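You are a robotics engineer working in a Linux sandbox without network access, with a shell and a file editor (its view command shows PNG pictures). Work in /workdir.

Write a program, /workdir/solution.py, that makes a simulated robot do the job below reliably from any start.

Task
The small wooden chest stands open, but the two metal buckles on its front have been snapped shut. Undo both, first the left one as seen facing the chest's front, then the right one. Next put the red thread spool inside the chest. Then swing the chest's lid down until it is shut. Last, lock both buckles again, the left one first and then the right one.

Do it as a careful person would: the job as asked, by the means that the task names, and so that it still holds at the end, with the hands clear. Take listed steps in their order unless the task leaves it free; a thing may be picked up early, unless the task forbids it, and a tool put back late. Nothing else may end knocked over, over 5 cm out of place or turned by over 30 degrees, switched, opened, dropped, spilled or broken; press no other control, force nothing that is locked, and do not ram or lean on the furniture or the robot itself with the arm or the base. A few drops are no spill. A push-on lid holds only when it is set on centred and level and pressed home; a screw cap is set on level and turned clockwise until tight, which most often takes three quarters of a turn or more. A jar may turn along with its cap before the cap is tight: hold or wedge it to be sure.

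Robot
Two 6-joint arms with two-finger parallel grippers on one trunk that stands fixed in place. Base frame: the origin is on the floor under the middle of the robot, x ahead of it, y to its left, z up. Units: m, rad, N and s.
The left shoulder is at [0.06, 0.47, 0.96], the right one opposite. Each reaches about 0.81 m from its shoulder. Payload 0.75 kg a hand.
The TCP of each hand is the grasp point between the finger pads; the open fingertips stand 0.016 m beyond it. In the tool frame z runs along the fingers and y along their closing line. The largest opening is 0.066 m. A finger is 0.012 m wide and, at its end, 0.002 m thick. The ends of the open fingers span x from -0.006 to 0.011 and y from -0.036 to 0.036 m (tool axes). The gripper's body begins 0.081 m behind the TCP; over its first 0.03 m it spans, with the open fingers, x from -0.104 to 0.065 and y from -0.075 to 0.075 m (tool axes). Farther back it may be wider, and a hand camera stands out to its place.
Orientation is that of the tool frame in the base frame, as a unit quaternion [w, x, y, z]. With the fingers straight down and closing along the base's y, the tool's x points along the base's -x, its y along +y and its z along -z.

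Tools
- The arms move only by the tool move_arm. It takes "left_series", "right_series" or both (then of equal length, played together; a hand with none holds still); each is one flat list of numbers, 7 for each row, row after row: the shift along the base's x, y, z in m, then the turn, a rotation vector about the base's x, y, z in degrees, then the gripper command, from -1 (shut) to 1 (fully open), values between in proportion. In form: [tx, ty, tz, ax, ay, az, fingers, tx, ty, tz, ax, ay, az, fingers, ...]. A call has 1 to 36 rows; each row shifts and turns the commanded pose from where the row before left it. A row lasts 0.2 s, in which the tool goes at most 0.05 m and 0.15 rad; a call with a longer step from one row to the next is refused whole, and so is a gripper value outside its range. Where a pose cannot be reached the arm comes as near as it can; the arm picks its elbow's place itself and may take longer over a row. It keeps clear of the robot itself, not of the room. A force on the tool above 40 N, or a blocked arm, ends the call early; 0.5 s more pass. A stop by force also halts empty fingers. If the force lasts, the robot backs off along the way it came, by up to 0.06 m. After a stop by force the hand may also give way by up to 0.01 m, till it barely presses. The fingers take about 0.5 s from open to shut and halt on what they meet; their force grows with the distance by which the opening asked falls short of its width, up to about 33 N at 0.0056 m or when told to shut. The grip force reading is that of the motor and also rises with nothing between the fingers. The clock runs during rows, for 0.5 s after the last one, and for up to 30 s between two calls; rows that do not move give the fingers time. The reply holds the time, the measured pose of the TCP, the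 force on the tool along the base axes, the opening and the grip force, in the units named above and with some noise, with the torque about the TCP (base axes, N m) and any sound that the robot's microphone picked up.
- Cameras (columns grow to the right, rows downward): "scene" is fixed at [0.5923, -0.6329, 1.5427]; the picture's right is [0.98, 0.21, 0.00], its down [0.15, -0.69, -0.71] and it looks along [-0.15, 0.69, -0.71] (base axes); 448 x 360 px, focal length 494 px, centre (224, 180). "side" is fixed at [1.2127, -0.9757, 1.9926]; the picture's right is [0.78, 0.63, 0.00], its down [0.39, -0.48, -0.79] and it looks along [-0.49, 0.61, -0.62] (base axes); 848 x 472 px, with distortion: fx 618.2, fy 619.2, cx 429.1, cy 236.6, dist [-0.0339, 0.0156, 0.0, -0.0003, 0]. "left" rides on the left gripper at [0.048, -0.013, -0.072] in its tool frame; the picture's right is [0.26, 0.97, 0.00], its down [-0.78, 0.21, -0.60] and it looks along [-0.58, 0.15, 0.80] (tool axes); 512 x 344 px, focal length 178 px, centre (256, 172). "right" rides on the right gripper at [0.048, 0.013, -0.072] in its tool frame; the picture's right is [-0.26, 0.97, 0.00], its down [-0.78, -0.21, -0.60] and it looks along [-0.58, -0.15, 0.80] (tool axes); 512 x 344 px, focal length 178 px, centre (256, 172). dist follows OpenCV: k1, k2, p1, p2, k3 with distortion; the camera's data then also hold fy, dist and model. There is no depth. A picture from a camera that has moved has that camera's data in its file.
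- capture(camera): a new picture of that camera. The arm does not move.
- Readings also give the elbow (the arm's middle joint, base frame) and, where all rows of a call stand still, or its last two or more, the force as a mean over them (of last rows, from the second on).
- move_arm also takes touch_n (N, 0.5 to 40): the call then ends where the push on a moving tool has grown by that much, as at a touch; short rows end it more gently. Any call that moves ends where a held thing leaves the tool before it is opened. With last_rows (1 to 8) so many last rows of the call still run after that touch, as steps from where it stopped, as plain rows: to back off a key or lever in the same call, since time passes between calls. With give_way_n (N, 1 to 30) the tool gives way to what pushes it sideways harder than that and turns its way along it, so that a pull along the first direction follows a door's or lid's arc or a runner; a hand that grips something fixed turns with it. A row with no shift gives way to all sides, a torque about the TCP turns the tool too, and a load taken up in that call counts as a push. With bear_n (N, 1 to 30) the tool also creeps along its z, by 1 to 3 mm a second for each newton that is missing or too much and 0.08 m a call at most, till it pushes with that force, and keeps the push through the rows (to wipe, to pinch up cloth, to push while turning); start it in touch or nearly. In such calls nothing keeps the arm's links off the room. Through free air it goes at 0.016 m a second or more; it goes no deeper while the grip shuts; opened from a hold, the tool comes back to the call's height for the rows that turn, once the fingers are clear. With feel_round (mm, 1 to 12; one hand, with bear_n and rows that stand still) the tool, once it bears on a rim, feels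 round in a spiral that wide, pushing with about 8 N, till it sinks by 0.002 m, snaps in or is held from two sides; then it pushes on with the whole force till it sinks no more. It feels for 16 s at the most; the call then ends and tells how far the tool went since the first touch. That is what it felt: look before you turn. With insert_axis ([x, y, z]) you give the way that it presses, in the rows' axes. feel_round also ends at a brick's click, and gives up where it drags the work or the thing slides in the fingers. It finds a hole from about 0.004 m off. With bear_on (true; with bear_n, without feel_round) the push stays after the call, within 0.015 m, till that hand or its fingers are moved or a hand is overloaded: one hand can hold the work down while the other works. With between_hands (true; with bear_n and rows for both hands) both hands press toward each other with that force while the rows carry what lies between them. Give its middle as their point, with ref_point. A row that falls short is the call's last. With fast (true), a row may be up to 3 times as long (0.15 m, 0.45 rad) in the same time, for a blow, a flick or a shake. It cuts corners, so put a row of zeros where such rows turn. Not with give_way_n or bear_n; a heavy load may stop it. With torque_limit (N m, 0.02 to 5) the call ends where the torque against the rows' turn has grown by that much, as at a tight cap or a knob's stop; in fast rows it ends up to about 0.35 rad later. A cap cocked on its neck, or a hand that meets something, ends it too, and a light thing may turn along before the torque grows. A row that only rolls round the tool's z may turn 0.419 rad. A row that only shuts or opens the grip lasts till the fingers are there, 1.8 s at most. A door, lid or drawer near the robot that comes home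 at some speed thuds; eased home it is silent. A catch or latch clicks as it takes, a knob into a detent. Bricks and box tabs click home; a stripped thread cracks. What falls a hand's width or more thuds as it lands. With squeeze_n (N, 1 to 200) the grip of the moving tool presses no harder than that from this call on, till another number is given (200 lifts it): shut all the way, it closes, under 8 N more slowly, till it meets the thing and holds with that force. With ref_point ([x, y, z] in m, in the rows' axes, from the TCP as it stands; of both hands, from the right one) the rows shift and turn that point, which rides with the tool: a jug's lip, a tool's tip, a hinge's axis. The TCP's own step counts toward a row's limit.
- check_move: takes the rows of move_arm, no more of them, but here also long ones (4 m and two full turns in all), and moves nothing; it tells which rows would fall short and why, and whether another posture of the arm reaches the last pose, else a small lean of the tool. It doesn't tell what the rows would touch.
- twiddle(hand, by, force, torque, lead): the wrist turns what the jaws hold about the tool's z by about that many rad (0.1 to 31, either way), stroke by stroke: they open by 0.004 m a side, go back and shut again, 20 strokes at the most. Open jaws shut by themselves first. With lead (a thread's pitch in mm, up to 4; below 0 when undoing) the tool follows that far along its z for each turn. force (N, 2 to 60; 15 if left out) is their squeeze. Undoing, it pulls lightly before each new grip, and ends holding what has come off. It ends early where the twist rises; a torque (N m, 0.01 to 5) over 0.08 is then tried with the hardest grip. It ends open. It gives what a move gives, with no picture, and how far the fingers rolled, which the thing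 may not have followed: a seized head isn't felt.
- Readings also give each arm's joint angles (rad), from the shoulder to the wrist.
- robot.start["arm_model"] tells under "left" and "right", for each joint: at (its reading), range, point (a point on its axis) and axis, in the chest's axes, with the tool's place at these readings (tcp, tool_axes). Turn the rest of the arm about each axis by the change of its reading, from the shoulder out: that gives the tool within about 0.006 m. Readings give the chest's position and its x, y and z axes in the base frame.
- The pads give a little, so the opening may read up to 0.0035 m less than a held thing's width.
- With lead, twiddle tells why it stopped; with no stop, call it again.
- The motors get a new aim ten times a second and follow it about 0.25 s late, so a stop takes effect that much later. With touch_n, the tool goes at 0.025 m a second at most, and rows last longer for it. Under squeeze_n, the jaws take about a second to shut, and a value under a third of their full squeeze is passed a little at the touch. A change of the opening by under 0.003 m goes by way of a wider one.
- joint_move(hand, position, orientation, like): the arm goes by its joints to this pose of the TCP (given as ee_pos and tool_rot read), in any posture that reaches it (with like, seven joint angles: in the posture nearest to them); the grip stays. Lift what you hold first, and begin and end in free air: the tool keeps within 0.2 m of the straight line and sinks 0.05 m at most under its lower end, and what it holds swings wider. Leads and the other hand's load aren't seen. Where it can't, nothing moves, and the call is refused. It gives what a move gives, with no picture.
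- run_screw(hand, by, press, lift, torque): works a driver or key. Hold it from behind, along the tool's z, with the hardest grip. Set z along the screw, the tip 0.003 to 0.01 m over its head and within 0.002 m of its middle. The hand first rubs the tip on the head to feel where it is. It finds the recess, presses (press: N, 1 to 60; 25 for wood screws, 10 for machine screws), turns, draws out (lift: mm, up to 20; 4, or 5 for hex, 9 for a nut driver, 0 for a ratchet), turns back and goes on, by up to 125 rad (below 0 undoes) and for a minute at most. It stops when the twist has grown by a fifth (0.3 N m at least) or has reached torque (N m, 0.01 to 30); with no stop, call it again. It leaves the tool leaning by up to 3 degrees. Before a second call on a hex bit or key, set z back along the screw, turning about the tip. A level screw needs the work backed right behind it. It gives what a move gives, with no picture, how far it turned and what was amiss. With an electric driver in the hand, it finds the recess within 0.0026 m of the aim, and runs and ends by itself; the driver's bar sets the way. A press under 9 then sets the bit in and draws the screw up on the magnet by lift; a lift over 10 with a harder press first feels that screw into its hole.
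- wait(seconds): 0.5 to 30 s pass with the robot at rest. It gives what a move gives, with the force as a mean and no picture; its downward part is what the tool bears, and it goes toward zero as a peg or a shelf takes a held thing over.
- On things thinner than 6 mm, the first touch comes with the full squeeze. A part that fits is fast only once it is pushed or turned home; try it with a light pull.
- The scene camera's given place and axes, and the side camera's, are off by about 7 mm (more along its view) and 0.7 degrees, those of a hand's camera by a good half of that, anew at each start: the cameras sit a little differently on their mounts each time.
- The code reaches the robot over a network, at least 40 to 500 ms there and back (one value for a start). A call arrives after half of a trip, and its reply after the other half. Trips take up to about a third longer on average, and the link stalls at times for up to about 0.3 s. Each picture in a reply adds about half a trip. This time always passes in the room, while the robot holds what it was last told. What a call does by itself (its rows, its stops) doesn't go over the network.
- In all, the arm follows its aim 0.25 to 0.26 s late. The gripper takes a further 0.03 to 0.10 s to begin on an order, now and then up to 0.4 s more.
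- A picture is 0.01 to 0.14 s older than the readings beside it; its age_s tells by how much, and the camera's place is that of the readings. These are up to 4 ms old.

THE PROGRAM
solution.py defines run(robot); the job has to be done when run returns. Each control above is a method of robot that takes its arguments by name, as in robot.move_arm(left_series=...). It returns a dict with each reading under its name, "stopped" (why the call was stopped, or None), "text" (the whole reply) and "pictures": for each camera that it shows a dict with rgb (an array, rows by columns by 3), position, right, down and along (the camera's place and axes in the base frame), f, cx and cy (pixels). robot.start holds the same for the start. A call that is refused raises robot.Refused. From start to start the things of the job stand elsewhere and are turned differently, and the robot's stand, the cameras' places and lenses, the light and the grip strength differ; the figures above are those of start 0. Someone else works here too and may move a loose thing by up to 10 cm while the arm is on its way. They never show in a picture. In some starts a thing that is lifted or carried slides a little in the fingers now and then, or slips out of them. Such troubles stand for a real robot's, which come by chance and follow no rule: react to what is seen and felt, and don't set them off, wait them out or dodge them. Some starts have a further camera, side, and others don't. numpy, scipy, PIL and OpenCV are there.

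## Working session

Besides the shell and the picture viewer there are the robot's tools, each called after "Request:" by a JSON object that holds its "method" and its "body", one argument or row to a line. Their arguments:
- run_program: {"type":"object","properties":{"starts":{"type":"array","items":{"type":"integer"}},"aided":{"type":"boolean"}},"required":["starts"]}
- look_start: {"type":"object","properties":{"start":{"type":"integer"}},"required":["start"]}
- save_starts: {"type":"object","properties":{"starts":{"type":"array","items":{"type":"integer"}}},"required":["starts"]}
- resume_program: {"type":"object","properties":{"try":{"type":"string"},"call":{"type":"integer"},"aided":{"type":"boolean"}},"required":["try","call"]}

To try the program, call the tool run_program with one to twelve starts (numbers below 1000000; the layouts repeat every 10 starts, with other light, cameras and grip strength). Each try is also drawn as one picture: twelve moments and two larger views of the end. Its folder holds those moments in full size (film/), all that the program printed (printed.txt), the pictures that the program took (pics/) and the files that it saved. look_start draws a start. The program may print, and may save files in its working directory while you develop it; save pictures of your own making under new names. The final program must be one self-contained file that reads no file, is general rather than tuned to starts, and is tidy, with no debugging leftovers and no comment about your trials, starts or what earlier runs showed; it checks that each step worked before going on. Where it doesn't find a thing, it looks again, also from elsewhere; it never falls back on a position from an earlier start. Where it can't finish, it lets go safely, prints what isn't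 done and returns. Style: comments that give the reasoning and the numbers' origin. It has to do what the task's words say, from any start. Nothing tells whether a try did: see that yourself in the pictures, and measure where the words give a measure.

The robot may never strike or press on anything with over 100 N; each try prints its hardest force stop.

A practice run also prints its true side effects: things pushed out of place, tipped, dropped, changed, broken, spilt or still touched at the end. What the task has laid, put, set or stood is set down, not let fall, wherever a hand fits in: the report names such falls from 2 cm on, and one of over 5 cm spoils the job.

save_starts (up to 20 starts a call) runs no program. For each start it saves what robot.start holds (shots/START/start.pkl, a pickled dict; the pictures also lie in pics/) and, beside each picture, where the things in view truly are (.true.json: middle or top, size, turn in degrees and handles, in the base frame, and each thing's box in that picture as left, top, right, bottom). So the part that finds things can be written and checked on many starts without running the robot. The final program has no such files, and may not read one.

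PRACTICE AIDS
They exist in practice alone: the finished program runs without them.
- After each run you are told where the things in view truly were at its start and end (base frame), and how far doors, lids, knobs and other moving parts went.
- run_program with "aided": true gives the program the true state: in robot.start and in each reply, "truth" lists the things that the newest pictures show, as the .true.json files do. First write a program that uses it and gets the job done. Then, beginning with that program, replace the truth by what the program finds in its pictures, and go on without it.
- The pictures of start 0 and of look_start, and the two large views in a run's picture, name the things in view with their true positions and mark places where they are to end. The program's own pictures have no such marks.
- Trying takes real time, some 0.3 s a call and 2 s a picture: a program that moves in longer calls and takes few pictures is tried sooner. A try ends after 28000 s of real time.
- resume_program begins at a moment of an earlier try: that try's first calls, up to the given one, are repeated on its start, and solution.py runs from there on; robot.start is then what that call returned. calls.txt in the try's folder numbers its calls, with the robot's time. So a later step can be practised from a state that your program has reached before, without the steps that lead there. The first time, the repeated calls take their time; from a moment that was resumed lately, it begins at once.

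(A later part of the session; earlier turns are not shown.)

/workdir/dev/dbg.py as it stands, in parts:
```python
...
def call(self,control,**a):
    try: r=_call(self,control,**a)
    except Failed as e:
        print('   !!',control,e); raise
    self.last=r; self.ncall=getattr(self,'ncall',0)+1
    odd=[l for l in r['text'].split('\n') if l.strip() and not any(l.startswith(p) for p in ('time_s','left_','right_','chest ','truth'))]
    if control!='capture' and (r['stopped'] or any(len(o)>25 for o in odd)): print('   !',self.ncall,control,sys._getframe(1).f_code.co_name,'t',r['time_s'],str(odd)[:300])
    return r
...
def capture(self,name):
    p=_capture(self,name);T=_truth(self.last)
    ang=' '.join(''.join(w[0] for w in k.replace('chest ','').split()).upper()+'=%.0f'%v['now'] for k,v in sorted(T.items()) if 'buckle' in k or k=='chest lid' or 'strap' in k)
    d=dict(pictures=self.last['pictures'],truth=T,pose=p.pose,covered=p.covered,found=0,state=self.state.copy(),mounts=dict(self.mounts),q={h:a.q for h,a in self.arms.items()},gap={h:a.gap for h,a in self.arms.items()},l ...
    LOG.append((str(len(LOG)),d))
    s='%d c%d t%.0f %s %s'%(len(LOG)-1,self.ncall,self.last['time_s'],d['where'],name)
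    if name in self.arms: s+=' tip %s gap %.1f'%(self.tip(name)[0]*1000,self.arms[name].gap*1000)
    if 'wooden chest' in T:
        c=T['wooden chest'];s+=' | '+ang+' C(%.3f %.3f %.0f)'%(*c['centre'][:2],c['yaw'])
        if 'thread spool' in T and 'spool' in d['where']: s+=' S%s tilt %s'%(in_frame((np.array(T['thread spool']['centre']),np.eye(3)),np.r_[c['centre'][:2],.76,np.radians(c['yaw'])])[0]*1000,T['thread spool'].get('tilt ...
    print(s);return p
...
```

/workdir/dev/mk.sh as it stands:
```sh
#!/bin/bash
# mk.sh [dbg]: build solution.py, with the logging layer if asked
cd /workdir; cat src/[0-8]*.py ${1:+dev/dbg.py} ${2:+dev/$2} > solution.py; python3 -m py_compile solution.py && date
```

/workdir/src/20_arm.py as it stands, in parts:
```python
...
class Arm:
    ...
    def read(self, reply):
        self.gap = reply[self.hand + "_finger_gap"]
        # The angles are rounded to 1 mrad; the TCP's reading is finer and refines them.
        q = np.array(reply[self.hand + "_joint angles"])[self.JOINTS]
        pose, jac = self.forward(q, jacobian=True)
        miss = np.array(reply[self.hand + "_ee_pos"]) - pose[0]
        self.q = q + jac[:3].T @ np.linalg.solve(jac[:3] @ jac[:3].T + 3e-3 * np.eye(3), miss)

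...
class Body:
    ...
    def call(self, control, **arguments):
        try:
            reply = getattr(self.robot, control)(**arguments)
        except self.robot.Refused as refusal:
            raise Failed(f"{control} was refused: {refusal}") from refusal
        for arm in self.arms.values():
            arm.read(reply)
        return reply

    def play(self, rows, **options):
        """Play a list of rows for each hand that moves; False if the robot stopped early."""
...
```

```bash
cd /workdir; cat src/60_spool.py src/70_lid.py src/80_job.py
```

```text
# ---------------------------------------------------------------- the spool

# The spool stays upright if the hand keeps its dip. At 43 degrees the arm still reaches
# the box, and the front rim fits in behind the fingers with 15 mm to spare.
SPOOL_PITCH = 43
SPOOL_PLACE = np.array([0.085, -0.022, BOX_TOP])
CARRY_HEIGHT = RIM + 0.025      # of the spool's foot


def overview(u):
    """A pose from which the right hand's camera sees the table in front of the chest."""
    return np.array([u, -0.19, 0.23]), tool_axes(62)


def find_spool(world):
    """Centre and axis of the spool, from the first of several views that shows it."""
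    for u in (0, -0.13, 0.13):
        world.move("right", overview(u))
        for name in ["right"] + world.fixed_cameras:
            seen = spot_spool(world.look(name))
            if seen:
                return seen[1:]
    raise Failed("the spool isn't to be seen")


def spool_grip(world, centre, axis):
    """The hand's pose for the spool: its upper part, 8 mm in from the fingers' ends."""
    if axis[2]:
        yaws = [0, -10, 10, -20, 20, -30, 30]
    else:       # lying: take it across or end to end; the fingers turn it by the rest
        square = (np.degrees(np.arctan2(axis[1], axis[0])) + 45) % 90 - 45
        yaws = square + np.array([0, -10, 10, -20, 20])
    best, best_bend = None, 0.0
    for yaw in yaws:
        axes = tool_axes(SPOOL_PITCH, yaw)
        tip = centre + UP * (0.008 if axis[2] else 0.003) + axes[:, 2] * 0.008
        try:
            lift = world.postures("right", [(tip + h * UP, axes) for h in np.arange(0.18, -0.01, -0.03)])
        except OutOfReach:
            continue
        # With its wrist straight the arm can't follow a line, so a bend of 0.25 rad is sought.
        bend = min(0.25, np.abs(lift)[:, 4].min())
        if bend > best_bend:
            best, best_bend = (tip, axes), bend
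    if best is None:
        raise OutOfReach("the spool is out of the right arm's reach")
    return best


def pick_spool(world, centre, axis):
    """Close in on the spool, looking again until it is where it was last seen, and grip it."""
    world.aim_fingers("right", MAX_GAP)
    for _ in range(5):
        tip, axes = spool_grip(world, centre, axis)
        world.move("right", (tip - 0.055 * axes[:, 2], axes), squeeze_n=FULL_SQUEEZE)
        seen = spot_spool(world.look("right"))
        if not seen:
            raise Failed("the spool isn't where it was seen")
        moved = np.linalg.norm(seen[1] - centre)
        centre, axis = seen[1:]
        if moved < 0.012:
            break
    tip, axes = spool_grip(world, centre, axis)
    world.reach("right", (tip, axes), tolerance=0.003, step=0.012)
    if not 0.02 < world.grip("right", 0) < 0.048:
        raise Failed("the fingers missed the spool")
    world.carries_spool = True
    tip, axes = world.tip("right")
    return (centre * [1, 1, 0] - tip) @ axes


def set_spool_down(world, foot):
    """Carry the spool, whose foot is this far from the fingertips, onto the box."""
    tip, held = world.tip("right")
    axes = tool_axes(SPOOL_PITCH)
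    place = SPOOL_PLACE - axes @ foot
    high = place[2] - BOX_TOP + CARRY_HEIGHT
    world.capture("right")
    world.move("right", (np.r_[tip[:2], high], held))
    world.capture("right")
    world.move("right", (np.r_[place[:2], high], axes))
    world.look("right")
    world.reach("right", (place + 0.012 * UP, axes), tolerance=0.003, step=0.012)
    world.capture("right")
    world.sweep("right", (place - 0.001 * UP, axes), step=0.004)
    world.capture("right")
    world.grip("right", 0.06)
    world.carries_spool = False
    world.move("right", (place - 0.03 * axes[:, 2] + 0.03 * UP, axes), step=0.012)
    world.capture("right")


def stow_spool(world):
    for _ in range(4):
        centre, axis = find_spool(world)
        if over_chest(centre):
            return
        set_spool_down(world, pick_spool(world, centre, axis))
    raise Failed("the spool doesn't stay in the chest")


# ---------------------------------------------------------------- the lid

# Two stiff straps hang from the lid's front corners. Left to themselves they land on
# the side walls and prop the lid at 32 degrees, or on the buckles' pads at 16. So
# the left hand tips the lid only to 44. From there the right hand lowers it by the
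# right strap, while the left hand holds the left strap away from the front.
STRAP_PIVOT = np.array([0.0, -0.0908, 0.146])       # on the shut lid
STRAP_SKEW = 0.19       # the right strap's hinge is askew: it swings this much along u
HANDOVER = 44.0
SHUT = 3.0


def lid_angle(world, low=0.0, high=100.0):
    """The lid's angle. One view alone can take the lid's top edge for its lower one."""
    world.move("right", ((0.10, -0.22, 0.22), tool_axes(42)))
    world.lid = None
    angles = np.arange(low, high + 0.5)
    scores = sum(lid_scores(world.look(name), angles) for name in ("right", "scene"))
    world.lid = angles[scores.argmax()]
    return world.lid


def around_lid(angle, depth):
    """The left hand's pose around the lid's left end, 65 mm from the hinge, below the strap."""
    tip = (-HALF_U + depth, LID_HINGE[1] - 0.065, RIM + LID_HEIGHT / 2)
    return on_lid(tip, angle), about_u(-angle) @ tool_axes(0, -90, 90)


def tip_lid(world):
    """Swing the lid from wide open to about HANDOVER, loosely between the left fingers."""
    start = world.lid
    world.jump("left", world.posture("left", np.array([-0.30, 0, 0.30]), tool_axes(60, -90)))
    world.locate("left")
    axes = around_lid(start, 0)[1]
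    world.jump("left", world.posture("left", np.array([-0.26, 0.04, 0.24]), axes, near=ELBOW_BENT))
    world.move("left", around_lid(start, -0.027))
    world.look("left")
    world.reach("left", around_lid(start, 0.014), tolerance=0.004, step=0.01)
    world.grip("left", 0.040)
    world.lid = None
    # In the loose grip the lid ends 8 degrees ahead of the hand.
    if not world.sweep("left", *[around_lid(a, 0.014) for a in np.linspace(start, HANDOVER + 8, 9)]):
        raise Failed("the lid doesn't swing")


def on_right_strap(lid, swing, length, pitch, depth=0.010):
    """The right hand's pose on its strap, which is swung outwards by swing degrees."""
    bend = np.radians(lid - swing)
    along = np.array([STRAP_SKEW * np.sin(bend), np.sin(bend), -np.cos(bend)])
    axes = tool_axes(pitch)
    point = on_lid(STRAP_PIVOT + [BUCKLE_U["right"], 0, 0] + length * along, lid)
    return point + depth * axes[:, 2], axes


def behind_left_strap(lid, ahead=0.028, below=0.045, u=-0.166):
    """The left fingertips' pose behind their strap, but never close to the front wall."""
    _, v, w = on_lid(STRAP_PIVOT, lid)
    return np.array([u, max(v - ahead, -0.106), max(w - below, 0.125)]), tool_axes(20, -90)


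def take_right_strap(world, lid):
    """Pinch the right strap by its edges, and swing it out; returns where it is held."""
    length, hanging = 0.06, -5
    world.aim_fingers("right", 0.05)
    world.move("right", on_right_strap(lid, hanging, length, 30, depth=-0.04), squeeze_n=FULL_SQUEEZE)
    world.look("right")
    world.reach("right", on_right_strap(lid, hanging, length, 30), tolerance=0.003, step=0.01)
    if not 0.02 < world.grip("right", 0, squeeze_n=8) < 0.031:
        raise Failed("the fingers missed the right strap")
    poses = [on_right_strap(lid, hanging + (35 - hanging) * t, length, 30 + 12 * t)
             for t in np.linspace(0, 1, 7)[1:]]
    if not world.sweep("right", *poses):
        raise Failed("the right strap doesn't swing out")
    return length


def lower_lid(world, lid, length):
    """Ease the lid shut by its right strap, with the left one held out till it passes its pad."""
    world.grip("left", 0.05)
    tip, axes = world.tip("left")
    world.move("left", (tip - [0.04, 0, 0], axes))
    world.aim_fingers("left", 0)
    world.move("left", behind_left_strap(lid, -0.03, 0.07, u=-0.21))
    world.capture("left")
    world.move("left", behind_left_strap(lid, -0.03, 0.07), step=0.012)
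    world.capture("left")
    world.sweep("left", behind_left_strap(lid), step=0.012)
    world.capture("left")
    world.lid = None
    for start, end in ((lid, 28), (28, 14), (14, 7)):
        angles = np.linspace(start, end, int((start - end) / 2) + 2)[1:]
        right = [on_right_strap(a, min(35, 20 + a / 2), length, 42) for a in angles]
        left = [behind_left_strap(a) for a in angles]
        went = world.follow({"right": world.postures("right", right),
                             "left": world.postures("left", left)})
        world.capture("left")
        if not went or world.miss("right", right[-1][0]) > 0.015:
            raise Failed("the lid is caught on its way down")
    world.sweep("left", behind_left_strap(7, u=-0.215), step=0.012)
    world.sweep("right", on_right_strap(-1, 20, length, 42), step=0.004)
    world.capture("scene")
    world.grip("right", 0.05)


def shut_lid(world):
    tip_lid(world)
    lid = lid_angle(world, HANDOVER - 12, HANDOVER + 10)
    lower_lid(world, lid, take_right_strap(world, lid))
    withdraw(world, "right")
    withdraw(world, "left")
    go_home(world, "left")
    if lid_angle(world) > SHUT:
        raise Failed("the lid stands ajar")
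    world.lid = 0.0


# ---------------------------------------------------------------- the job

def go_home(world, hand):
    """Rest a hand high up in front of its own shoulder, fingers down."""
    arm = world.arms[hand]
    position = np.array([0.28, 0.45 if hand == "left" else -0.45, 1.17])
    world.jump(hand, arm.inverse((position, np.diag([-1.0, 1, -1])), HOME_POSTURE))


def withdraw(world, hand):
    """Draw a hand back along its fingers, then up, so that it is in free air."""
    tip, axes = world.tip(hand)
    back = tip - 0.04 * axes[:, 2]
    world.aim_fingers(hand, MAX_GAP)
    world.sweep(hand, (back, axes), (np.r_[back[:2], max(back[2], 0.22)], axes))


def find_chest(world):
    """Find the chest in a fixed camera's picture, and check that with the right hand's."""
    for name in world.fixed_cameras * 2:
        if world.search(name):
            world.jump("right", world.posture("right", *overview(-0.05)))
            if world.look("right").fits:
                return
        go_home(world, "right")     # it may have been in the way
    raise Failed("the chest isn't to be seen")


def run(robot):
    world = World(robot)
    go_home(world, "left")
    find_chest(world)
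    swing_buckle(world, "left", UNDONE)
    swing_buckle(world, "right", UNDONE)
    stow_spool(world)
    shut_lid(world)
    swing_buckle(world, "left", LOCKED)
    swing_buckle(world, "right", LOCKED)
    withdraw(world, "right")
```

```bash
cd /workdir; python3 - <<'E'
import re
p='src/20_arm.py';s=open(p).read()
s=s.replace('''        for arm in self.arms.values():
            arm.read(reply)
        return reply
''','''        for arm in self.arms.values():
            if arm.hand + "_ee_pos" in reply:       # a picture comes without readings
                arm.read(reply)
        return reply
''')
open(p,'w').write(s)
p='dev/dbg.py';s=open(p).read()
s=s.replace("self.last=r; self.ncall=getattr(self,'ncall',0)+1","self.last=r; self.ncall=getattr(self,'ncall',0)+1; self.t=r.get('time_s',getattr(self,'t',0))")
s=s.replace("odd=[l for l in r['text']","odd=[l for l in r.get('text','')")
s=s.replace("self.ncall,self.last['time_s'],d['where']","self.ncall,self.t,d['where']")
open(p,'w').write(s)
E
dev/mk.sh dbg; cat runs/012_start0/printed.txt | head -30; cat dev/mont.py; cat dev/base.py
```

```text
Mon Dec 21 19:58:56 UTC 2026
Traceback (most recent call last):
  File "solution.py", line 1192, in run
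    try: _run(robot)
         ~~~~^^^^^^^
  File "solution.py", line 1125, in run
    find_chest(world)
    ~~~~~~~~~~^^^^^^^
  File "solution.py", line 1114, in find_chest
    if world.search(name):
       ~~~~~~~~~~~~^^^^^^
  File "solution.py", line 751, in search
    picture = self.capture(name)
  File "solution.py", line 1161, in capture
    p=_capture(self,name);T=_truth(self.last)
  File "solution.py", line 696, in capture
    picture = Picture(self.call("capture", camera=name)["pictures"][name])
                      ~~~~~~~~~^^^^^^^^^^^^^^^^^^^^^^^^
  File "solution.py", line 1145, in call
    try: r=_call(self,control,**a)
           ~~~~~^^^^^^^^^^^^^^^^^^
  File "solution.py", line 190, in call
    arm.read(reply)
    ~~~~~~~~^^^^^^^
  File "solution.py", line 149, in read
    self.gap = reply[self.hand + "_finger_gap"]
               ~~~~~^^^^^^^^^^^^^^^^^^^^^^^^^^^
KeyError: 'left_finger_gap'
import sys,pickle,cv2,numpy as np,glob
def load(run): return pickle.load(open(glob.glob(f'/workdir/runs/{run}*/**/log.pkl',recursive=True)[0],'rb'))
def tile(ims,n,path='/workdir/pics/m.png'):
    h=max(i.shape[0] for i in ims);w=max(i.shape[1] for i in ims)
    ims=[np.pad(i,((0,h-i.shape[0]),(0,w-i.shape[1]),(0,0))) for i in ims]
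    while len(ims)%n: ims.append(ims[0]*0)
    cv2.imwrite(path,np.vstack([np.hstack(ims[i:i+n]) for i in range(0,len(ims),n)]))
if __name__=='__main__':
    L=load(sys.argv[1]); n=int(sys.argv[2]); sc=float(sys.argv[3]); tags=sys.argv[4:]
    ims=[]
    for tag,d in L:
        if tags and tag not in tags: continue
        for c,p in d['pictures'].items():
            im=p['rgb'][:,:,::-1]
            if c in('right','left'): im=im[::-1,::-1]
            elif not tags: continue
            im=cv2.resize(im,None,fx=sc,fy=sc,interpolation=cv2.INTER_CUBIC)
            cv2.putText(im,tag,(5,20),0,0.7,(0,255,255),2); ims.append(im)
    tile(ims,n)
import glob
exec(''.join(open(f).read() for f in sorted(glob.glob('/workdir/src/[0-8]*.py'))))
from mont import *
np.set_printoptions(precision=2,suppress=True,linewidth=160)
import json
class FakeRobot:
    def __init__(s,n): s.start=pickle.load(open(f'/workdir/shots/{n}/start.pkl','rb'))
def things(n):
    out={}
    for f in glob.glob(f'/workdir/shots/{n}/pics/*.true.json'):
        d=json.load(open(f)); d=d['things'] if isinstance(d,dict) else d
        out.update({x['name']:x for x in d})
    return out
def fake_world(n,known=True):
    W=World(FakeRobot(n));T=things(n)
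    if known: W.state[:4]=[*T['wooden chest']['centre'][:2],0.76,np.radians(T['wooden chest']['yaw'])]
    return W,T
```

Request:
{"method": "run_program", "body": {
  "starts": [0,12,15],
  "aided": true
}}

```text
start 0: the program ran to its end; ended at 278 s after 195 calls; force stops 0; side effects: none; picture: runs/013_start0/film.png
truly, at the start (base frame, m): left chest buckle middle [0.382, 0.023, 0.842], turned to 170.0 degrees (shut 170.0, open 0.0); right chest buckle middle [0.617, -0.212, 0.842], turned to 170.0 degrees (shut 170.0, open 0.0); thread spool middle [0.439, -0.073, 0.781], turned -19.0 degrees; wooden chest middle [0.565, -0.029, 0.833], turned -45.0 degrees; chest lid middle [0.65, 0.056, 0.992], turned to 95.0 degrees (shut 0.0, open 95.0); sponge middle [0.46, 0.544, 1.029]; water jug middle [0.346, 0.714, 1.085], turned 155.0 degrees; top right pine drawer middle [0.525, 0.592, 0.872], slid to 0.0 (shut 0.0, open 0.3); left lid strap middle [0.52, 0.154, 1.039], turned to 88.0 degrees (shut 0.0, open -100.0); kettle switch middle [0.227, 0.881, 1.051], turned to 0.0 degrees (shut 0.0, open 14.0); left chest handle middle [0.391, 0.109, 0.845], turned to -0.2 degrees (shut -50.0, open 78.0); spray bottle trigger middle [0.582, 0.8, 1.238], turned to -0.0 degrees (shut 0.0, open 20.0)
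truly, at the end (base frame, m): left chest buckle middle [0.384, 0.025, 0.842], turned to 170.0 degrees (shut 170.0, open 0.0); right chest buckle middle [0.62, -0.211, 0.81], turned to 1.2 degrees (shut 170.0, open 0.0); thread spool middle [0.612, -0.107, 0.893], turned 1.0 degrees; wooden chest middle [0.568, -0.028, 0.833], turned -45.0 degrees; chest lid middle [0.568, -0.028, 0.932], turned to -0.0 degrees (shut 0.0, open 95.0); left lid strap middle [0.386, 0.026, 0.861], turned to -0.3 degrees (shut 0.0, open -100.0); left chest handle middle [0.394, 0.111, 0.844], turned to -1.8 degrees (shut -50.0, open 78.0); notions box middle [0.55, -0.01, 0.793], turned -45.0 degrees; sponge middle [0.46, 0.544, 1.029]; water jug middle [0.346, 0.714, 1.085], turned 155.0 degrees; notions box lid middle [0.644, -0.104, 0.863], turned -45.0 degrees; right lid strap middle [0.618, -0.212, 0.861], turned to -4.2 degrees (shut 0.0, open -100.0); tile bead middle [0.697, 0.177, 0.795], turned -66.0 degrees; right chest handle middle [0.694, -0.192, 0.829], turned to -50.0 degrees (shut -50.0, open 78.0); oval bead middle [0.693, 0.201, 0.796], turned -85.0 degrees; wooden typewriter shape middle [0.722, 0.15, 0.791], turned -23.0 degrees
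truly, parts that move: left chest buckle turns from 170 (shut) to 0 (open) degrees: 170 at the start, 1.1 to 170 on the way, 170 at the end; right chest buckle turns from 170 (shut) to 0 (open) degrees: 170 at the start, 0.8 to 170 on the way, 1.2 at the end; chest lid turns from 0 (shut) to 95 (open) degrees: 95 at the start, -0 to 95 on the way, -0 at the end; top right pine drawer slides from 0 (shut) to 300 (open) mm: 0 at the start, 0 to 0 on the way, 0 at the end; left lid strap turns from 0 (shut) to -100 (open) degrees: 88 at the start, -39.3 to 88.6 on the way, -0.3 at the end; kettle switch turns from 0 (shut) to 14 (open) degrees: 0 at the start, 0 to 0 on the way, 0 at the end; left chest handle turns from -50 (shut) to 78 (open) degrees: -0.2 at the start, -1.8 to -0.2 on the way, -1.8 at the end; spray bottle trigger turns from 0 (shut) to 20 (open) degrees: -0 at the start, -0 to -0 on the way, -0 at the end
   fit 0.91 [ 0.1  0.2 -0.7]
  = buckle_angle ['left'] 163.0
   ! 179 move_arm play t 259.1 ["right joints allow a turn about the tool's z of: [1.571, -4.538]"]
58 c180 t259 line_up right tip [-166.  -123.3   76.9] gap 49.9 | L=-0 LB=170 LLS=-0 RB=1 RLS=-4 C(0.568 -0.028 -45)
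      fit 0.89 [ 0.3  0.6 -0. ]
   ! 181 move_arm play t 261.0 ["right joints allow a turn about the tool's z of: [1.571, -4.538]"]
   ! 182 move_arm play t 262.6 ["right joints allow a turn about the tool's z of: [1.571, -4.363]"]
   ! 183 move_arm play t 264.0 ["right joints allow a turn about the tool's z of: [1.745, -4.363]"]
  = push_loop ['left', np.float64(163.0), 172] None
   ! 184 move_arm play t 265.0 ["right joints allow a turn about the tool's z of: [1.571, -4.538]"]
   ! 185 move_arm play t 266.4 ["right joints allow a turn about the tool's z of: [1.92, -4.014]"]
59 c186 t266 buckle_angle right tip [-166.5 -136.3  130.9] gap 66.1 | L=-0 LB=170 LLS=-0 RB=1 RLS=-4 C(0.568 -0.028 -45)
      fit 0.73 [-0.2 -0.8  0.1]
   ! 187 move_arm play t 268.5 ["right joints allow a turn about the tool's z of: [1.396, -4.712]"]
60 c188 t268 buckle_angle right tip [-166.9 -138.5   75.3] gap 66.1 | L=-0 LB=170 LLS=-0 RB=1 RLS=-4 C(0.568 -0.028 -45)
      fit 0.90 [ 0.   0.2 -0.6]
  = buckle_angle ['left'] 163.0
   ! 189 move_arm play t 270.6 ["right joints allow a turn about the tool's z of: [1.571, -4.538]"]
61 c190 t271 line_up right tip [-166.6 -121.7   78. ] gap 50.0 | L=-0 LB=170 LLS=-0 RB=1 RLS=-4 C(0.568 -0.028 -45)
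      fit 0.89 [0.2 0.1 0.9]
   ! 191 move_arm play t 272.5 ["right joints allow a turn about the tool's z of: [1.571, -4.538]"]
   ! 192 move_arm play t 274.0 ["right joints allow a turn about the tool's z of: [1.571, -4.538]"]
   ! 193 move_arm play t 275.0 ["right joints allow a turn about the tool's z of: [1.571, -4.363]"]
   ! 194 move_arm play t 276.4 ["right joints allow a turn about the tool's z of: [1.745, -4.363]"]
  = push_loop ['left', np.float64(163.0), 172] None
   ! 195 move_arm play t 277.5 ["right joints allow a turn about the tool's z of: [1.571, -4.538]"]
Traceback (most recent call last):
  File "solution.py", line 1193, in run
    try: _run(robot)
         ~~~~^^^^^^^
  File "solution.py", line 1131, in run
    swing_buckle(world, "left", LOCKED)
    ~~~~~~~~~~~~^^^^^^^^^^^^^^^^^^^^^^^
  File "solution.py", line 875, in swing_buckle
    raise Failed(f"the {side} buckle doesn't go all the way")
<run_path>.Failed: the left buckle doesn't go all the way

start 12: the program ran to its end; ended at 15 s after 7 calls; force stops 0; side effects: none; picture: runs/013_start12/film.png
truly, at the start (base frame, m): left chest buckle middle [0.415, 0.063, 0.842], turned to 170.0 degrees (shut 170.0, open 0.0); right chest buckle middle [0.651, -0.172, 0.842], turned to 170.0 degrees (shut 170.0, open 0.0); thread spool middle [0.519, -0.078, 0.781], turned -67.0 degrees; wooden chest middle [0.598, 0.012, 0.833], turned -45.0 degrees; chest lid middle [0.683, 0.096, 0.992], turned to 95.0 degrees (shut 0.0, open 95.0); sponge middle [0.46, 0.544, 1.029]; water jug middle [0.346, 0.714, 1.085], turned 155.0 degrees; top right pine drawer middle [0.525, 0.592, 0.872], slid to 0.0 (shut 0.0, open 0.3); left lid strap middle [0.552, 0.194, 1.039],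 turned to 88.0 degrees (shut 0.0, open -100.0); spray bottle trigger middle [0.582, 0.8, 1.238], turned to -0.0 degrees (shut 0.0, open 20.0); spray bottle middle [0.615, 0.785, 1.148], turned -25.0 degrees
truly, at the end (base frame, m): left chest buckle middle [0.415, 0.063, 0.842], turned to 170.0 degrees (shut 170.0, open 0.0); right chest buckle middle [0.651, -0.172, 0.842], turned to 170.0 degrees (shut 170.0, open 0.0); thread spool middle [0.519, -0.078, 0.781], turned -67.0 degrees; wooden chest middle [0.598, 0.012, 0.833], turned -45.0 degrees; chest lid middle [0.683, 0.096, 0.992], turned to 95.0 degrees (shut 0.0, open 95.0); left chest handle middle [0.424, 0.149, 0.845], turned to -0.2 degrees (shut -50.0, open 78.0); notions box middle [0.581, 0.03, 0.793], turned -45.0 degrees; sponge middle [0.46, 0.544, 1.029]; left lid strap middle [0.552, 0.194, 1.039], turned to 88.0 degrees (shut 0.0, open -100.0); water jug middle [0.346, 0.714, 1.085], turned 155.0 degrees; notions box lid middle [0.675, -0.064, 0.863], turned -45.0 degrees; right chest handle middle [0.726, -0.151, 0.829], turned to -50.0 degrees (shut -50.0, open 78.0); top right pine drawer middle [0.525, 0.592, 0.872], slid to 0.0 (shut 0.0, open 0.3); filigree corner middle [0.781, 0.154, 0.791], turned -32.0 degrees; right lid strap middle [0.791, -0.043, 1.04], turned to 88.0 degrees (shut 0.0, open -100.0)
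truly, parts that move: left chest buckle turns from 170 (shut) to 0 (open) degrees: 170 at the start, 170 to 170 on the way, 170 at the end; right chest buckle turns from 170 (shut) to 0 (open) degrees: 170 at the start, 170 to 170 on the way, 170 at the end; chest lid turns from 0 (shut) to 95 (open) degrees: 95 at the start, 95 to 95 on the way, 95 at the end; top right pine drawer slides from 0 (shut) to 300 (open) mm: 0 at the start, 0 to 0 on the way, 0 at the end; left lid strap turns from 0 (shut) to -100 (open) degrees: 88 at the start, 88 to 88 on the way, 88 at the end; spray bottle trigger turns from 0 (shut) to 20 (open) degrees: -0 at the start, -0 to -0 on the way, -0 at the end; left chest handle turns from -50 (shut) to 78 (open) degrees: -0.2 at the start, -0.2 to -0.2 on the way, -0.2 at the end; right chest handle turns from -50 (shut) to 78 (open) degrees: -50 at the start, -50 to -50 on the way, -50 at the end
0 c2 t1 search scene | L=95 LB=170 LLS=88 RB=170 C(0.598 0.012 -45)
      fit 0.80 [-152.6  104.  -752.2]
1 c4 t10 find_chest right tip [ -50.9 -190.3  221.7] gap 66.0 | L=95 LB=170 LLS=88 RB=170 RLS=88 C(0.598 0.012 -45)
      fit 0.67 [  3.4 -12.4  -1.3]
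   ! 5 move_arm play t 12.8 ["right joints allow a turn about the tool's z of: [2.269, -3.665]"]
   ! 6 move_arm play t 14.2 ["right joints allow a turn about the tool's z of: [2.269, -3.665]"]
2 c7 t14 buckle_angle right tip [-166.  -137.5  131.4] gap 66.0 | L=95 LB=170 LLS=88 RB=170 RLS=88 C(0.598 0.012 -45)
      fit 0.57 [0. 0. 0.]
Traceback (most recent call last):
  File "solution.py", line 1193, in run
    try: _run(robot)
         ~~~~^^^^^^^
  File "solution.py", line 1127, in run
    swing_buckle(world, "left", UNDONE)
    ~~~~~~~~~~~~^^^^^^^^^^^^^^^^^^^^^^^
  File "solution.py", line 863, in swing_buckle
    angle = buckle_angle(world, side, axes)
  File "solution.py", line 1182, in g
    r=f(*a,**k);print('  =',n,[x for x in a if isinstance(x,(str,float,int))],r if not isinstance(r,tuple) else [np.round(np.array(x)*1000) for x in r]);return r
  File "solution.py", line 814, in buckle_angle
    scores = scores + bar_scores(world.locate("right"), side, angles)
                                 ~~~~~~~~~~~~^^^^^^^^^
  File "solution.py", line 747, in locate
    raise Failed(f"the {hand} hand's camera doesn't show the chest where it was")
<run_path>.Failed: the right hand's camera doesn't show the chest where it was

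start 15: the program ran to its end; ended at 59 s after 42 calls; force stops 0; side effects: none; picture: runs/013_start15/film.png
truly, at the start (base frame, m): left chest buckle middle [0.382, 0.023, 0.842], turned to 170.0 degrees (shut 170.0, open 0.0); right chest buckle middle [0.617, -0.212, 0.842], turned to 170.0 degrees (shut 170.0, open 0.0); thread spool middle [0.385, -0.032, 0.781], turned -76.0 degrees; wooden chest middle [0.565, -0.029, 0.833], turned -45.0 degrees; chest lid middle [0.65, 0.056, 0.992], turned to 95.0 degrees (shut 0.0, open 95.0); sponge middle [0.46, 0.544, 1.029]; water jug middle [0.346, 0.714, 1.085], turned 155.0 degrees; top right pine drawer middle [0.525, 0.592, 0.872], slid to 0.0 (shut 0.0, open 0.3); left lid strap middle [0.52, 0.154, 1.039], turned to 88.0 degrees (shut 0.0, open -100.0); spray bottle trigger middle [0.582, 0.8, 1.238], turned to -0.0 degrees (shut 0.0, open 20.0); kettle switch middle [0.227, 0.881, 1.051], turned to 0.0 degrees (shut 0.0, open 14.0)
truly, at the end (base frame, m): left chest buckle middle [0.384, 0.026, 0.81], turned to 0.6 degrees (shut 170.0, open 0.0); right chest buckle middle [0.617, -0.212, 0.842], turned to 170.0 degrees (shut 170.0, open 0.0); thread spool middle [0.385, -0.032, 0.781], turned -76.0 degrees; wooden chest middle [0.565, -0.028, 0.833], turned -45.0 degrees; chest lid middle [0.65, 0.056, 0.992], turned to 95.0 degrees (shut 0.0, open 95.0); right chest handle middle [0.692, -0.192, 0.829], turned to -50.0 degrees (shut -50.0, open 78.0); notions box middle [0.641, -0.104, 0.845], turned -45.0 degrees; notions box lid middle [0.641, -0.104, 0.863], turned -45.0 degrees; notions box lid middle [0.641, -0.104, 0.811], turned -45.0 degrees; notions box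 middle [0.548, -0.01, 0.793], turned -45.0 degrees; sponge middle [0.46, 0.544, 1.029]; right lid strap middle [0.758, -0.084, 1.04], turned to 88.5 degrees (shut 0.0, open -100.0); water jug middle [0.346, 0.714, 1.085], turned 155.0 degrees; charm organiser right clip middle [0.823, 0.033, 0.788], turned to -0.0 degrees (shut 0.0, open 100.0); flower brad card middle [0.94, -0.022, 0.764], turned -45.0 degrees; wooden typewriter shape middle [0.722, 0.15, 0.791], turned -23.0 degrees
truly, parts that move: left chest buckle turns from 170 (shut) to 0 (open) degrees: 170 at the start, -0 to 170 on the way, 0.6 at the end; right chest buckle turns from 170 (shut) to 0 (open) degrees: 170 at the start, 170 to 170 on the way, 170 at the end; chest lid turns from 0 (shut) to 95 (open) degrees: 95 at the start, 95 to 95 on the way, 95 at the end; top right pine drawer slides from 0 (shut) to 300 (open) mm: 0 at the start, 0 to 0 on the way, 0 at the end; left lid strap turns from 0 (shut) to -100 (open) degrees: 88 at the start, 88 to 88.4 on the way, 88.4 at the end; spray bottle trigger turns from 0 (shut) to 20 (open) degrees: -0 at the start, -0 to -0 on the way, -0 at the end; kettle switch turns from 0 (shut) to 14 (open) degrees: 0 at the start, 0 to 0 on the way, 0 at the end; left chest handle turns from -50 (shut) to 78 (open) degrees: -0.2 at the start, -0.4 to -0.2 on the way, -0.4 at the end
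9 [-0.1 -1.  -0. ]
   ! 29 move_arm play t 41.6 ["right joints allow a turn about the tool's z of: [1.92, -4.189]"]
9 c30 t42 buckle_angle right tip [-166.7 -139.3   75.6] gap 65.7 | L=95 LB=1 LLS=88 RB=170 C(0.565 -0.028 -45)
      fit 0.82 [ 0.2  0.4 -0.1]
  = buckle_angle ['left'] 2.0
   ! 31 move_arm play t 43.9 ["right joints allow a turn about the tool's z of: [2.269, -3.84]"]
   ! 32 move_arm play t 47.5 ["right joints allow a turn about the tool's z of: [4.014, -1.92]"]
   ! 33 move_arm play t 49.1 ["right joints allow a turn about the tool's z of: [4.014, -1.92]"]
10 c34 t49 buckle_angle right tip [ 166.7 -137.2  129.9] gap 65.7 | L=95 LB=1 LLS=88 RB=170 RLS=88 C(0.565 -0.028 -45)
      fit 0.73 [-0.1  0.9  0.6]
   ! 35 move_arm play t 51.1 ["right joints allow a turn about the tool's z of: [4.363, -1.745]"]
11 c36 t51 buckle_angle right tip [ 167.1 -136.5   76.3] gap 65.7 | L=95 LB=1 LLS=88 RB=170 RLS=88 C(0.565 -0.028 -45)
      fit 0.83 [-1.1 -0.5 -0.7]
  = buckle_angle ['right'] 169.0
   ! 37 move_arm play t 53.0 ["right joints allow a turn about the tool's z of: [4.189, -1.92]"]
12 c38 t53 line_up right tip [ 164.9 -110.3   83. ] gap 49.9 | L=95 LB=1 RB=170 RLS=88 C(0.565 -0.028 -45)
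      fit 0.84 [0.2 0.2 0.1]
   ! 39 move_arm play t 55.3 ["right joints allow a turn about the tool's z of: [4.014, -1.92]"]
   ! 40 move_arm play t 56.3 ["right joints allow a turn about the tool's z of: [4.014, -1.92]"]
   ! 41 move_arm play t 57.4 ["right joints allow a turn about the tool's z of: [4.189, -1.92]"]
   ! 42 move_arm play t 58.5 ["right joints allow a turn about the tool's z of: [4.014, -1.92]"]
Traceback (most recent call last):
  File "solution.py", line 1193, in run
    try: _run(robot)
         ~~~~^^^^^^^
  File "solution.py", line 1128, in run
    swing_buckle(world, "right", UNDONE)
    ~~~~~~~~~~~~^^^^^^^^^^^^^^^^^^^^^^^^
  File "solution.py", line 868, in swing_buckle
    pull_loop(world, side, angle, 100, axes)
    ~~~~~~~~~^^^^^^^^^^^^^^^^^^^^^^^^^^^^^^^
  File "solution.py", line 1182, in g
    r=f(*a,**k);print('  =',n,[x for x in a if isinstance(x,(str,float,int))],r if not isinstance(r,tuple) else [np.round(np.array(x)*1000) for x in r]);return r
  File "solution.py", line 841, in pull_loop
    line_up(world, (first, axes), 0.05)
    ~~~~~~~^^^^^^^^^^^^^^^^^^^^^^^^^^^^
  File "solution.py", line 834, in line_up
    raise Failed("the right hand doesn't get to the buckle")
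<run_path>.Failed: the right hand doesn't get to the buckle
```

```bash
cd /workdir; sed -i "s/('time_s','left_','right_','chest ','truth')/('time_s','left_','right_','chest ','truth','right joints allow','left joints allow')/" dev/dbg.py; grep -v "joints allow a turn about the tool's z of: \[[-0-9., ]*\]\"\]$" runs/013_start0/printed.txt | head -150 | cut -c1-220
```

```text
0 c2 t1 search scene | L=95 LB=170 LLS=88 RB=170 C(0.565 -0.029 -45)
      fit 0.78 [-165.3  223.  -749.7]
1 c4 t9 find_chest right tip [ -51.2 -189.6  213.3] gap 65.9 | L=95 LB=170 LLS=88 RB=170 RLS=88 C(0.565 -0.029 -45)
      fit 0.80 [11.  -7.9  1.2]
2 c7 t13 buckle_angle right tip [-166.6 -136.5  130.4] gap 65.9 | L=95 LB=170 LLS=88 RB=170 RLS=88 C(0.565 -0.029 -45)
      fit 0.79 [-2.5 -0.3 -1.7]
3 c9 t15 buckle_angle right tip [-166.  -137.9   75.5] gap 65.9 | L=95 LB=170 LLS=88 RB=170 C(0.565 -0.029 -45)
      fit 0.87 [-0.4  0.7  0.1]
  = buckle_angle ['left'] 167.0
4 c11 t17 line_up right tip [-167.2 -109.4   83. ] gap 50.1 | L=95 LB=170 LLS=88 RB=170 C(0.565 -0.029 -45)
      fit 0.86 [-0.   0.   0.3]
      pinch at [-166.4  -93.3   77.5] gap 37.3
  = pull_loop ['left', np.float64(167.0), 100] None
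5 c18 t28 buckle_angle right tip [-168.5 -137.2  132.3] gap 66.1 | L=95 LB=103 LLS=88 RB=170 RLS=88 C(0.565 -0.029 -45)
      fit 0.77 [ 0.2 -0.6  0.3]
6 c20 t30 buckle_angle right tip [-166.9 -137.8   75.3] gap 66.1 | L=95 LB=103 LLS=88 RB=170 C(0.565 -0.029 -45)
      fit 0.88 [ 0.1  0.4 -0.5]
  = buckle_angle ['left'] 101.0
7 c22 t32 line_up right tip [-166.7 -126.8   82.2] gap 50.1 | L=95 LB=103 LLS=88 RB=170 C(0.565 -0.029 -45)
      fit 0.87 [-0.3  0.2  0.1]
  = push_loop ['left', np.float64(101.0), 6] None
8 c28 t41 buckle_angle right tip [-166.7 -137.5  131.5] gap 65.9 | L=95 LB=1 LLS=88 RB=170 RLS=88 C(0.565 -0.029 -45)
      fit 0.82 [-0.3 -0.8  0.3]
9 c30 t43 buckle_angle right tip [-165.8 -137.7   75.8] gap 65.9 | L=95 LB=1 LLS=88 RB=170 C(0.565 -0.029 -45)
      fit 0.83 [ 0.2  0.6 -0.9]
  = buckle_angle ['left'] 0.0
10 c34 t51 buckle_angle right tip [ 165.9 -138.   128.8] gap 65.9 | L=95 LB=1 LLS=88 RB=170 RLS=88 C(0.565 -0.029 -45)
      fit 0.83 [ 1.6  0.3 -0.5]
11 c36 t53 buckle_angle right tip [ 164.7 -136.6   75.2] gap 65.9 | L=95 LB=1 LLS=88 RB=170 RLS=88 C(0.565 -0.029 -45)
      fit 0.86 [-0.5 -0.4 -0.6]
  = buckle_angle ['right'] 169.0
12 c38 t55 line_up right tip [ 166.  -110.1   81.4] gap 50.2 | L=95 LB=1 LLS=88 RB=170 RLS=88 C(0.565 -0.029 -45)
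      fit 0.88 [-0.3  0.3  0.2]
      pinch at [166.3 -92.4  78.1] gap 37.6
  = pull_loop ['right', np.float64(169.0), 100] None
13 c46 t69 buckle_angle right tip [ 167.2 -138.7  128.5] gap 66.1 | L=95 LB=1 LLS=89 RB=105 RLS=88 C(0.566 -0.028 -45)
      fit 0.82 [ 0.3 -0.8  1. ]
14 c48 t71 buckle_angle right tip [ 166.7 -137.    75.7] gap 66.1 | L=95 LB=1 LLS=89 RB=105 RLS=88 C(0.566 -0.028 -45)
      fit 0.86 [-0.5 -0.5 -1.3]
  = buckle_angle ['right'] 105.0
15 c50 t73 line_up right tip [ 167.3 -125.9   84.2] gap 49.9 | L=95 LB=1 LLS=89 RB=105 RLS=88 C(0.566 -0.028 -45)
      fit 0.85 [0.3 0.4 0.8]
  = push_loop ['right', np.float64(105.0), 6] None
16 c57 t83 buckle_angle right tip [ 167.3 -138.9  128.8] gap 66.2 | L=95 LB=1 LLS=89 RB=1 RLS=89 C(0.566 -0.028 -45)
      fit 0.82 [-0.3 -0.6  0.3]
17 c59 t85 buckle_angle right tip [ 165.7 -138.    76.3] gap 66.2 | L=95 LB=1 LLS=89 RB=1 RLS=89 C(0.566 -0.028 -45)
      fit 0.86 [ 0.1  0.2 -0.6]
  = buckle_angle ['right'] 4.0
18 c62 t90 find_spool right tip [   1.3 -190.3  233.3] gap 66.2 | L=95 LB=1 LLS=89 RB=1 RLS=89 C(0.566 -0.028 -45) S[ -58.  -121.6   21. ] tilt 0
      fit 0.79 [-0.3  0.5  4.3]
  = spot_spool [] [np.float64(956.0), array([ -59., -122.,   22.]), array([   0.,    0., 1000.])]
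19 c64 t94 pick_spool right tip [ -71.5 -154.    61.6] gap 66.2 | L=95 LB=1 LLS=89 RB=1 RLS=89 C(0.566 -0.028 -45) S[ -58.  -121.6   21. ] tilt 0
      fit 0.80 [ 0. -2. -3.]
  = spot_spool [] [np.float64(913.0), array([ -55., -119.,   22.]), array([   0.,    0., 1000.])]
      pinch at [ -52.7 -112.6   23.2] gap 22.9
  = pick_spool [] [ 0. -0.  0.]
20 c67 t98 set_spool_down right tip [ -52.7 -112.6   23.2] gap 22.9 | L=95 LB=1 LLS=89 RB=1 C(0.566 -0.028 -45) S[ -57.3 -120.9   22. ] tilt 1
21 c69 t101 set_spool_down right tip [ -51.1 -113.7  191.9] gap 22.9 | L=95 LB=1 LLS=89 RB=1 RLS=89 C(0.566 -0.028 -45) S[ -56.6 -121.6  191. ] tilt 1
22 c71 t103 set_spool_down right tip [ 83.9 -15.4 192.3] gap 22.9 | L=95 LB=1 LLS=89 RB=1 RLS=89 C(0.566 -0.028 -45) S[ 82. -24. 189.] tilt 1
      fit 0.81 [-3.5  1.6 -1.2]
23 c73 t106 set_spool_down right tip [ 84.2 -15.2 141.5] gap 22.9 | L=95 LB=1 LLS=89 RB=1 RLS=89 C(0.566 -0.028 -45) S[ 85.6 -26.2 139. ] tilt 1
24 c75 t107 set_spool_down right tip [ 85.1 -13.4 135.5] gap 22.9 | L=95 LB=1 LLS=89 RB=1 RLS=89 C(0.566 -0.028 -45) S[ 87.  -24.7 133. ] tilt 1
25 c78 t111 set_spool_down right tip [ 85.9 -37.2 178.6] gap 59.8 | L=95 LB=1 LLS=89 RB=1 RLS=89 C(0.566 -0.028 -45) S[ 87.7 -24.  133. ] tilt 0
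26 c80 t114 find_spool right tip [  -0.4 -189.2  234.1] gap 59.8 | L=95 LB=1 LLS=89 RB=1 RLS=89 C(0.566 -0.028 -45) S[ 87.7 -24.  133. ] tilt 0
      fit 0.81 [ 2.  -2.1  1.3]
  = spot_spool [] [np.float64(948.0), array([ 93., -16., 130.]), array([   0.,    0., 1000.])]
27 c82 t118 tip_lid left tip [-301.2    1.7  299.2] gap 65.7 | L=95 LB=1 LLS=89 RB=1 RLS=89 C(0.566 -0.028 -45)
      fit 0.81 [-0.3  5.5  5.1]
28 c85 t123 tip_lid left tip [-206.2  110.1  214.3] gap 65.7 | L=95 LB=1 LLS=89 RB=1 RLS=89 C(0.566 -0.028 -45)
      fit 0.86 [ 6.4 -3.4  0.1]
29 c90 t131 <genexpr> right tip [  99.9 -218.9  221.9] gap 59.8 | L=46 LB=1 LLS=49 RB=1 RLS=49 C(0.566 -0.028 -45)
      fit 0.85 [ 1.3  0.2 -1.2]
30 c91 t131 <genexpr> scene | L=45 LLS=49 RB=1 RLS=49 C(0.566 -0.028 -45)
      fit 0.67 [ 3.  -1.6 -0.8]
  = lid_angle [32.0, 54.0] 47.0
31 c93 t136 take_right_strap right tip [175.2 -64.5 237.6] gap 49.6 | L=45 LLS=49 RB=1 RLS=49 C(0.566 -0.028 -45)
      fit 0.66 [ 0.1 -0.8  1. ]
      pinch at [174.7 -17.9 213.3] gap 26.6
32 c100 t149 lower_lid left tip [-210.3   -4.2  208.7] gap 0.0 | L=44 LLS=49 RB=1 RLS=4 C(0.567 -0.027 -46)
33 c102 t151 lower_lid left tip [-166.2   -5.3  205.1] gap 0.0 | L=44 LLS=49 RB=1 RLS=3 C(0.567 -0.027 -46)
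34 c104 t154 lower_lid left tip [-166.9  -61.6  230.8] gap 0.0 | L=44 LLS=5 RB=1 RLS=3 C(0.567 -0.027 -46)
35 c106 t157 lower_lid left tip [-167.2  -97.7  184. ] gap 0.0 | L=22 LLS=-29 RB=1 RLS=-21 C(0.567 -0.028 -45)
36 c108 t160 lower_lid left tip [-166.3 -107.9  143.8] gap 0.0 | L=9 LLS=-39 RB=1 RLS=-33 C(0.567 -0.029 -45)
37 c110 t162 lower_lid left tip [-166.5 -104.8  124.2] gap 0.0 | L=2 LB=1 LLS=-39 RB=1 RLS=-38 C(0.567 -0.029 -45)
   ! 112 move_arm play t 165.9 ["right joints allow a turn about the tool's z of: [4.538, -1.571]", 'heard: thud']
38 c113 t166 lower_lid scene | L=-0 LB=1 LLS=-5 RB=1 RLS=-32 C(0.567 -0.029 -45)
39 c119 t178 <genexpr> right tip [  98.6 -218.4  223.4] gap 66.1 | L=-0 LB=1 LLS=-5 RB=1 RLS=-4 C(0.567 -0.029 -45)
      fit 0.44 [0. 0. 0.]
40 c120 t178 <genexpr> scene | L=-0 LB=1 LLS=-5 RB=1 RLS=-4 C(0.567 -0.029 -45)
      fit 0.33 [0. 0. 0.]
  = lid_angle [] 1.0
41 c123 t188 buckle_angle right tip [-164.6 -136.6  130.7] gap 66.1 | L=-0 LB=1 LLS=-5 RB=1 RLS=-4 C(0.567 -0.029 -45)
      fit 0.80 [-3.7 -1.9 -2.2]
42 c125 t190 buckle_angle right tip [-165.4 -138.6   74. ] gap 66.1 | L=-0 LB=1 LLS=-5 RB=1 RLS=-4 C(0.567 -0.029 -45)
      fit 0.81 [-0.2  0.8 -1.1]
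  = buckle_angle ['left'] 5.0
43 c127 t192 line_up right tip [-165.7 -106.1   52.6] gap 49.7 | L=-0 LB=1 LLS=-5 RB=1 RLS=-4 C(0.567 -0.029 -45)
      fit 0.85 [ 0.5  0.2 -0.2]
      pinch at [-167.   -90.7   46.1] gap 37.6
   ! 130 move_arm play t 199.2 ["right joints allow a turn about the tool's z of: [1.571, -4.538]", 'stopped in row 9 (right hand): the held thing left the tool; the commanded pose is now the measured one']
  = pull_loop ['left', np.float64(5.0), 118] None
44 c134 t203 buckle_angle right tip [-167.6 -133.7  138.5] gap 65.9 | L=-0 LB=55 LLS=-5 RB=1 RLS=-4 C(0.568 -0.028 -45)
      fit 0.85 [-0.4 -0.1  0.1]
45 c136 t205 buckle_angle right tip [-168.3 -136.8   82.2] gap 65.9 | L=-0 LB=55 LLS=-5 RB=1 RLS=-4 C(0.568 -0.028 -45)
      fit 0.87 [ 0.2  0.  -2.1]
  = buckle_angle ['left'] 49.0
46 c138 t207 line_up right tip [-166.3 -116.3   60.9] gap 50.1 | L=-0 LB=55 LLS=-5 RB=1 RLS=-4 C(0.568 -0.028 -45)
      fit 0.85 [0.5 0.3 1.1]
      pinch at [-166.7 -100.6   53.7] gap 37.3
  = pull_loop ['left', np.float64(49.0), 118] None
47 c145 t218 buckle_angle right tip [-165.3 -137.2  132. ] gap 65.8 | L=-0 LB=118 LLS=-5 RB=1 RLS=-4 C(0.568 -0.028 -45)
      fit 0.69 [-0.8 -0.5  0.3]
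48 c147 t220 buckle_angle right tip [-166.2 -139.    75.8] gap 65.8 | L=-0 LB=118 LLS=-5 RB=1 RLS=-4 C(0.568 -0.028 -45)
      fit 0.85 [ 0.1  0.7 -0.1]
  = buckle_angle ['left'] 115.0
49 c149 t222 line_up right tip [-166.4 -129.4   64.7] gap 50.0 | L=-0 LB=118 LLS=-5 RB=1 RLS=-4 C(0.568 -0.028 -45)
      fit 0.84 [0.1 0.3 0.3]
   ! 152 move_arm play t 228.0 ["right joints allow a turn about the tool's z of: [1.745, -4.363]", 'heard: click']
  = push_loop ['left', np.float64(115.0), 172] None
50 c155 t231 buckle_angle right tip [-168.1 -139.1  130. ] gap 66.0 | L=-0 LB=170 LLS=-0 RB=1 RLS=-4 C(0.568 -0.028 -45)
      fit 0.74 [-0.3 -0.1  0.3]
51 c157 t233 buckle_angle right tip [-168.2 -139.1   74.7] gap 66.0 | L=-0 LB=170 LLS=-0 RB=1 RLS=-4 C(0.568 -0.028 -45)
      fit 0.91 [ 0.2 -0.5 -0.5]
  = buckle_angle ['left'] 163.0
52 c159 t235 line_up right tip [-167.4 -122.8   75.8] gap 49.9 | L=-0 LB=170 LLS=-0 RB=1 RLS=-4 C(0.568 -0.028 -45)
      fit 0.90 [0.2 0.1 0.5]
  = push_loop ['left', np.float64(163.0), 172] None
53 c166 t244 buckle_angle right tip [-166.7 -136.5  131. ] gap 65.9 | L=-0 LB=170 LLS=-0 RB=1 RLS=-4 C(0.568 -0.028 -45)
      fit 0.75 [-0.4 -0.9 -0.6]
54 c168 t246 buckle_angle right tip [-166.8 -138.5   75.1] gap 65.9 | L=-0 LB=170 LLS=-0 RB=1 RLS=-4 C(0.568 -0.028 -45)
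      fit 0.91 [0.1 0.9 0.2]
  = buckle_angle ['left'] 163.0
55 c170 t248 line_up right tip [-166.7 -122.4   76.6] gap 50.0 | L=-0 LB=170 LLS=-0 RB=1 RLS=-4 C(0.568 -0.028 -45)
      fit 0.91 [ 0.2 -0.   0.4]
  = push_loop ['left', np.float64(163.0), 172] None
56 c176 t255 buckle_angle right tip [-167.  -138.5  130.7] gap 66.0 | L=-0 LB=170 LLS=-0 RB=1 RLS=-4 C(0.568 -0.028 -45)
      fit 0.75 [-0.4 -0.1  0.3]
57 c178 t257 buckle_angle right tip [-167.  -137.8   75.7] gap 66.0 | L=-0 LB=170 LLS=-0 RB=1 RLS=-4 C(0.568 -0.028 -45)
      fit 0.91 [ 0.1  0.2 -0.7]
  = buckle_angle ['left'] 163.0
58 c180 t259 line_up right tip [-166.  -123.3   76.9] gap 49.9 | L=-0 LB=170 LLS=-0 RB=1 RLS=-4 C(0.568 -0.028 -45)
      fit 0.89 [ 0.3  0.6 -0. ]
  = push_loop ['left', np.float64(163.0), 172] None
59 c186 t266 buckle_angle right tip [-166.5 -136.3  130.9] gap 66.1 | L=-0 LB=170 LLS=-0 RB=1 RLS=-4 C(0.568 -0.028 -45)
      fit 0.73 [-0.2 -0.8  0.1]
60 c188 t268 buckle_angle right tip [-166.9 -138.5   75.3] gap 66.1 | L=-0 LB=170 LLS=-0 RB=1 RLS=-4 C(0.568 -0.028 -45)
      fit 0.90 [ 0.   0.2 -0.6]
  = buckle_angle ['left'] 163.0
61 c190 t271 line_up right tip [-166.6 -121.7   78. ] gap 50.0 | L=-0 LB=170 LLS=-0 RB=1 RLS=-4 C(0.568 -0.028 -45)
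      fit 0.89 [0.2 0.1 0.9]
```

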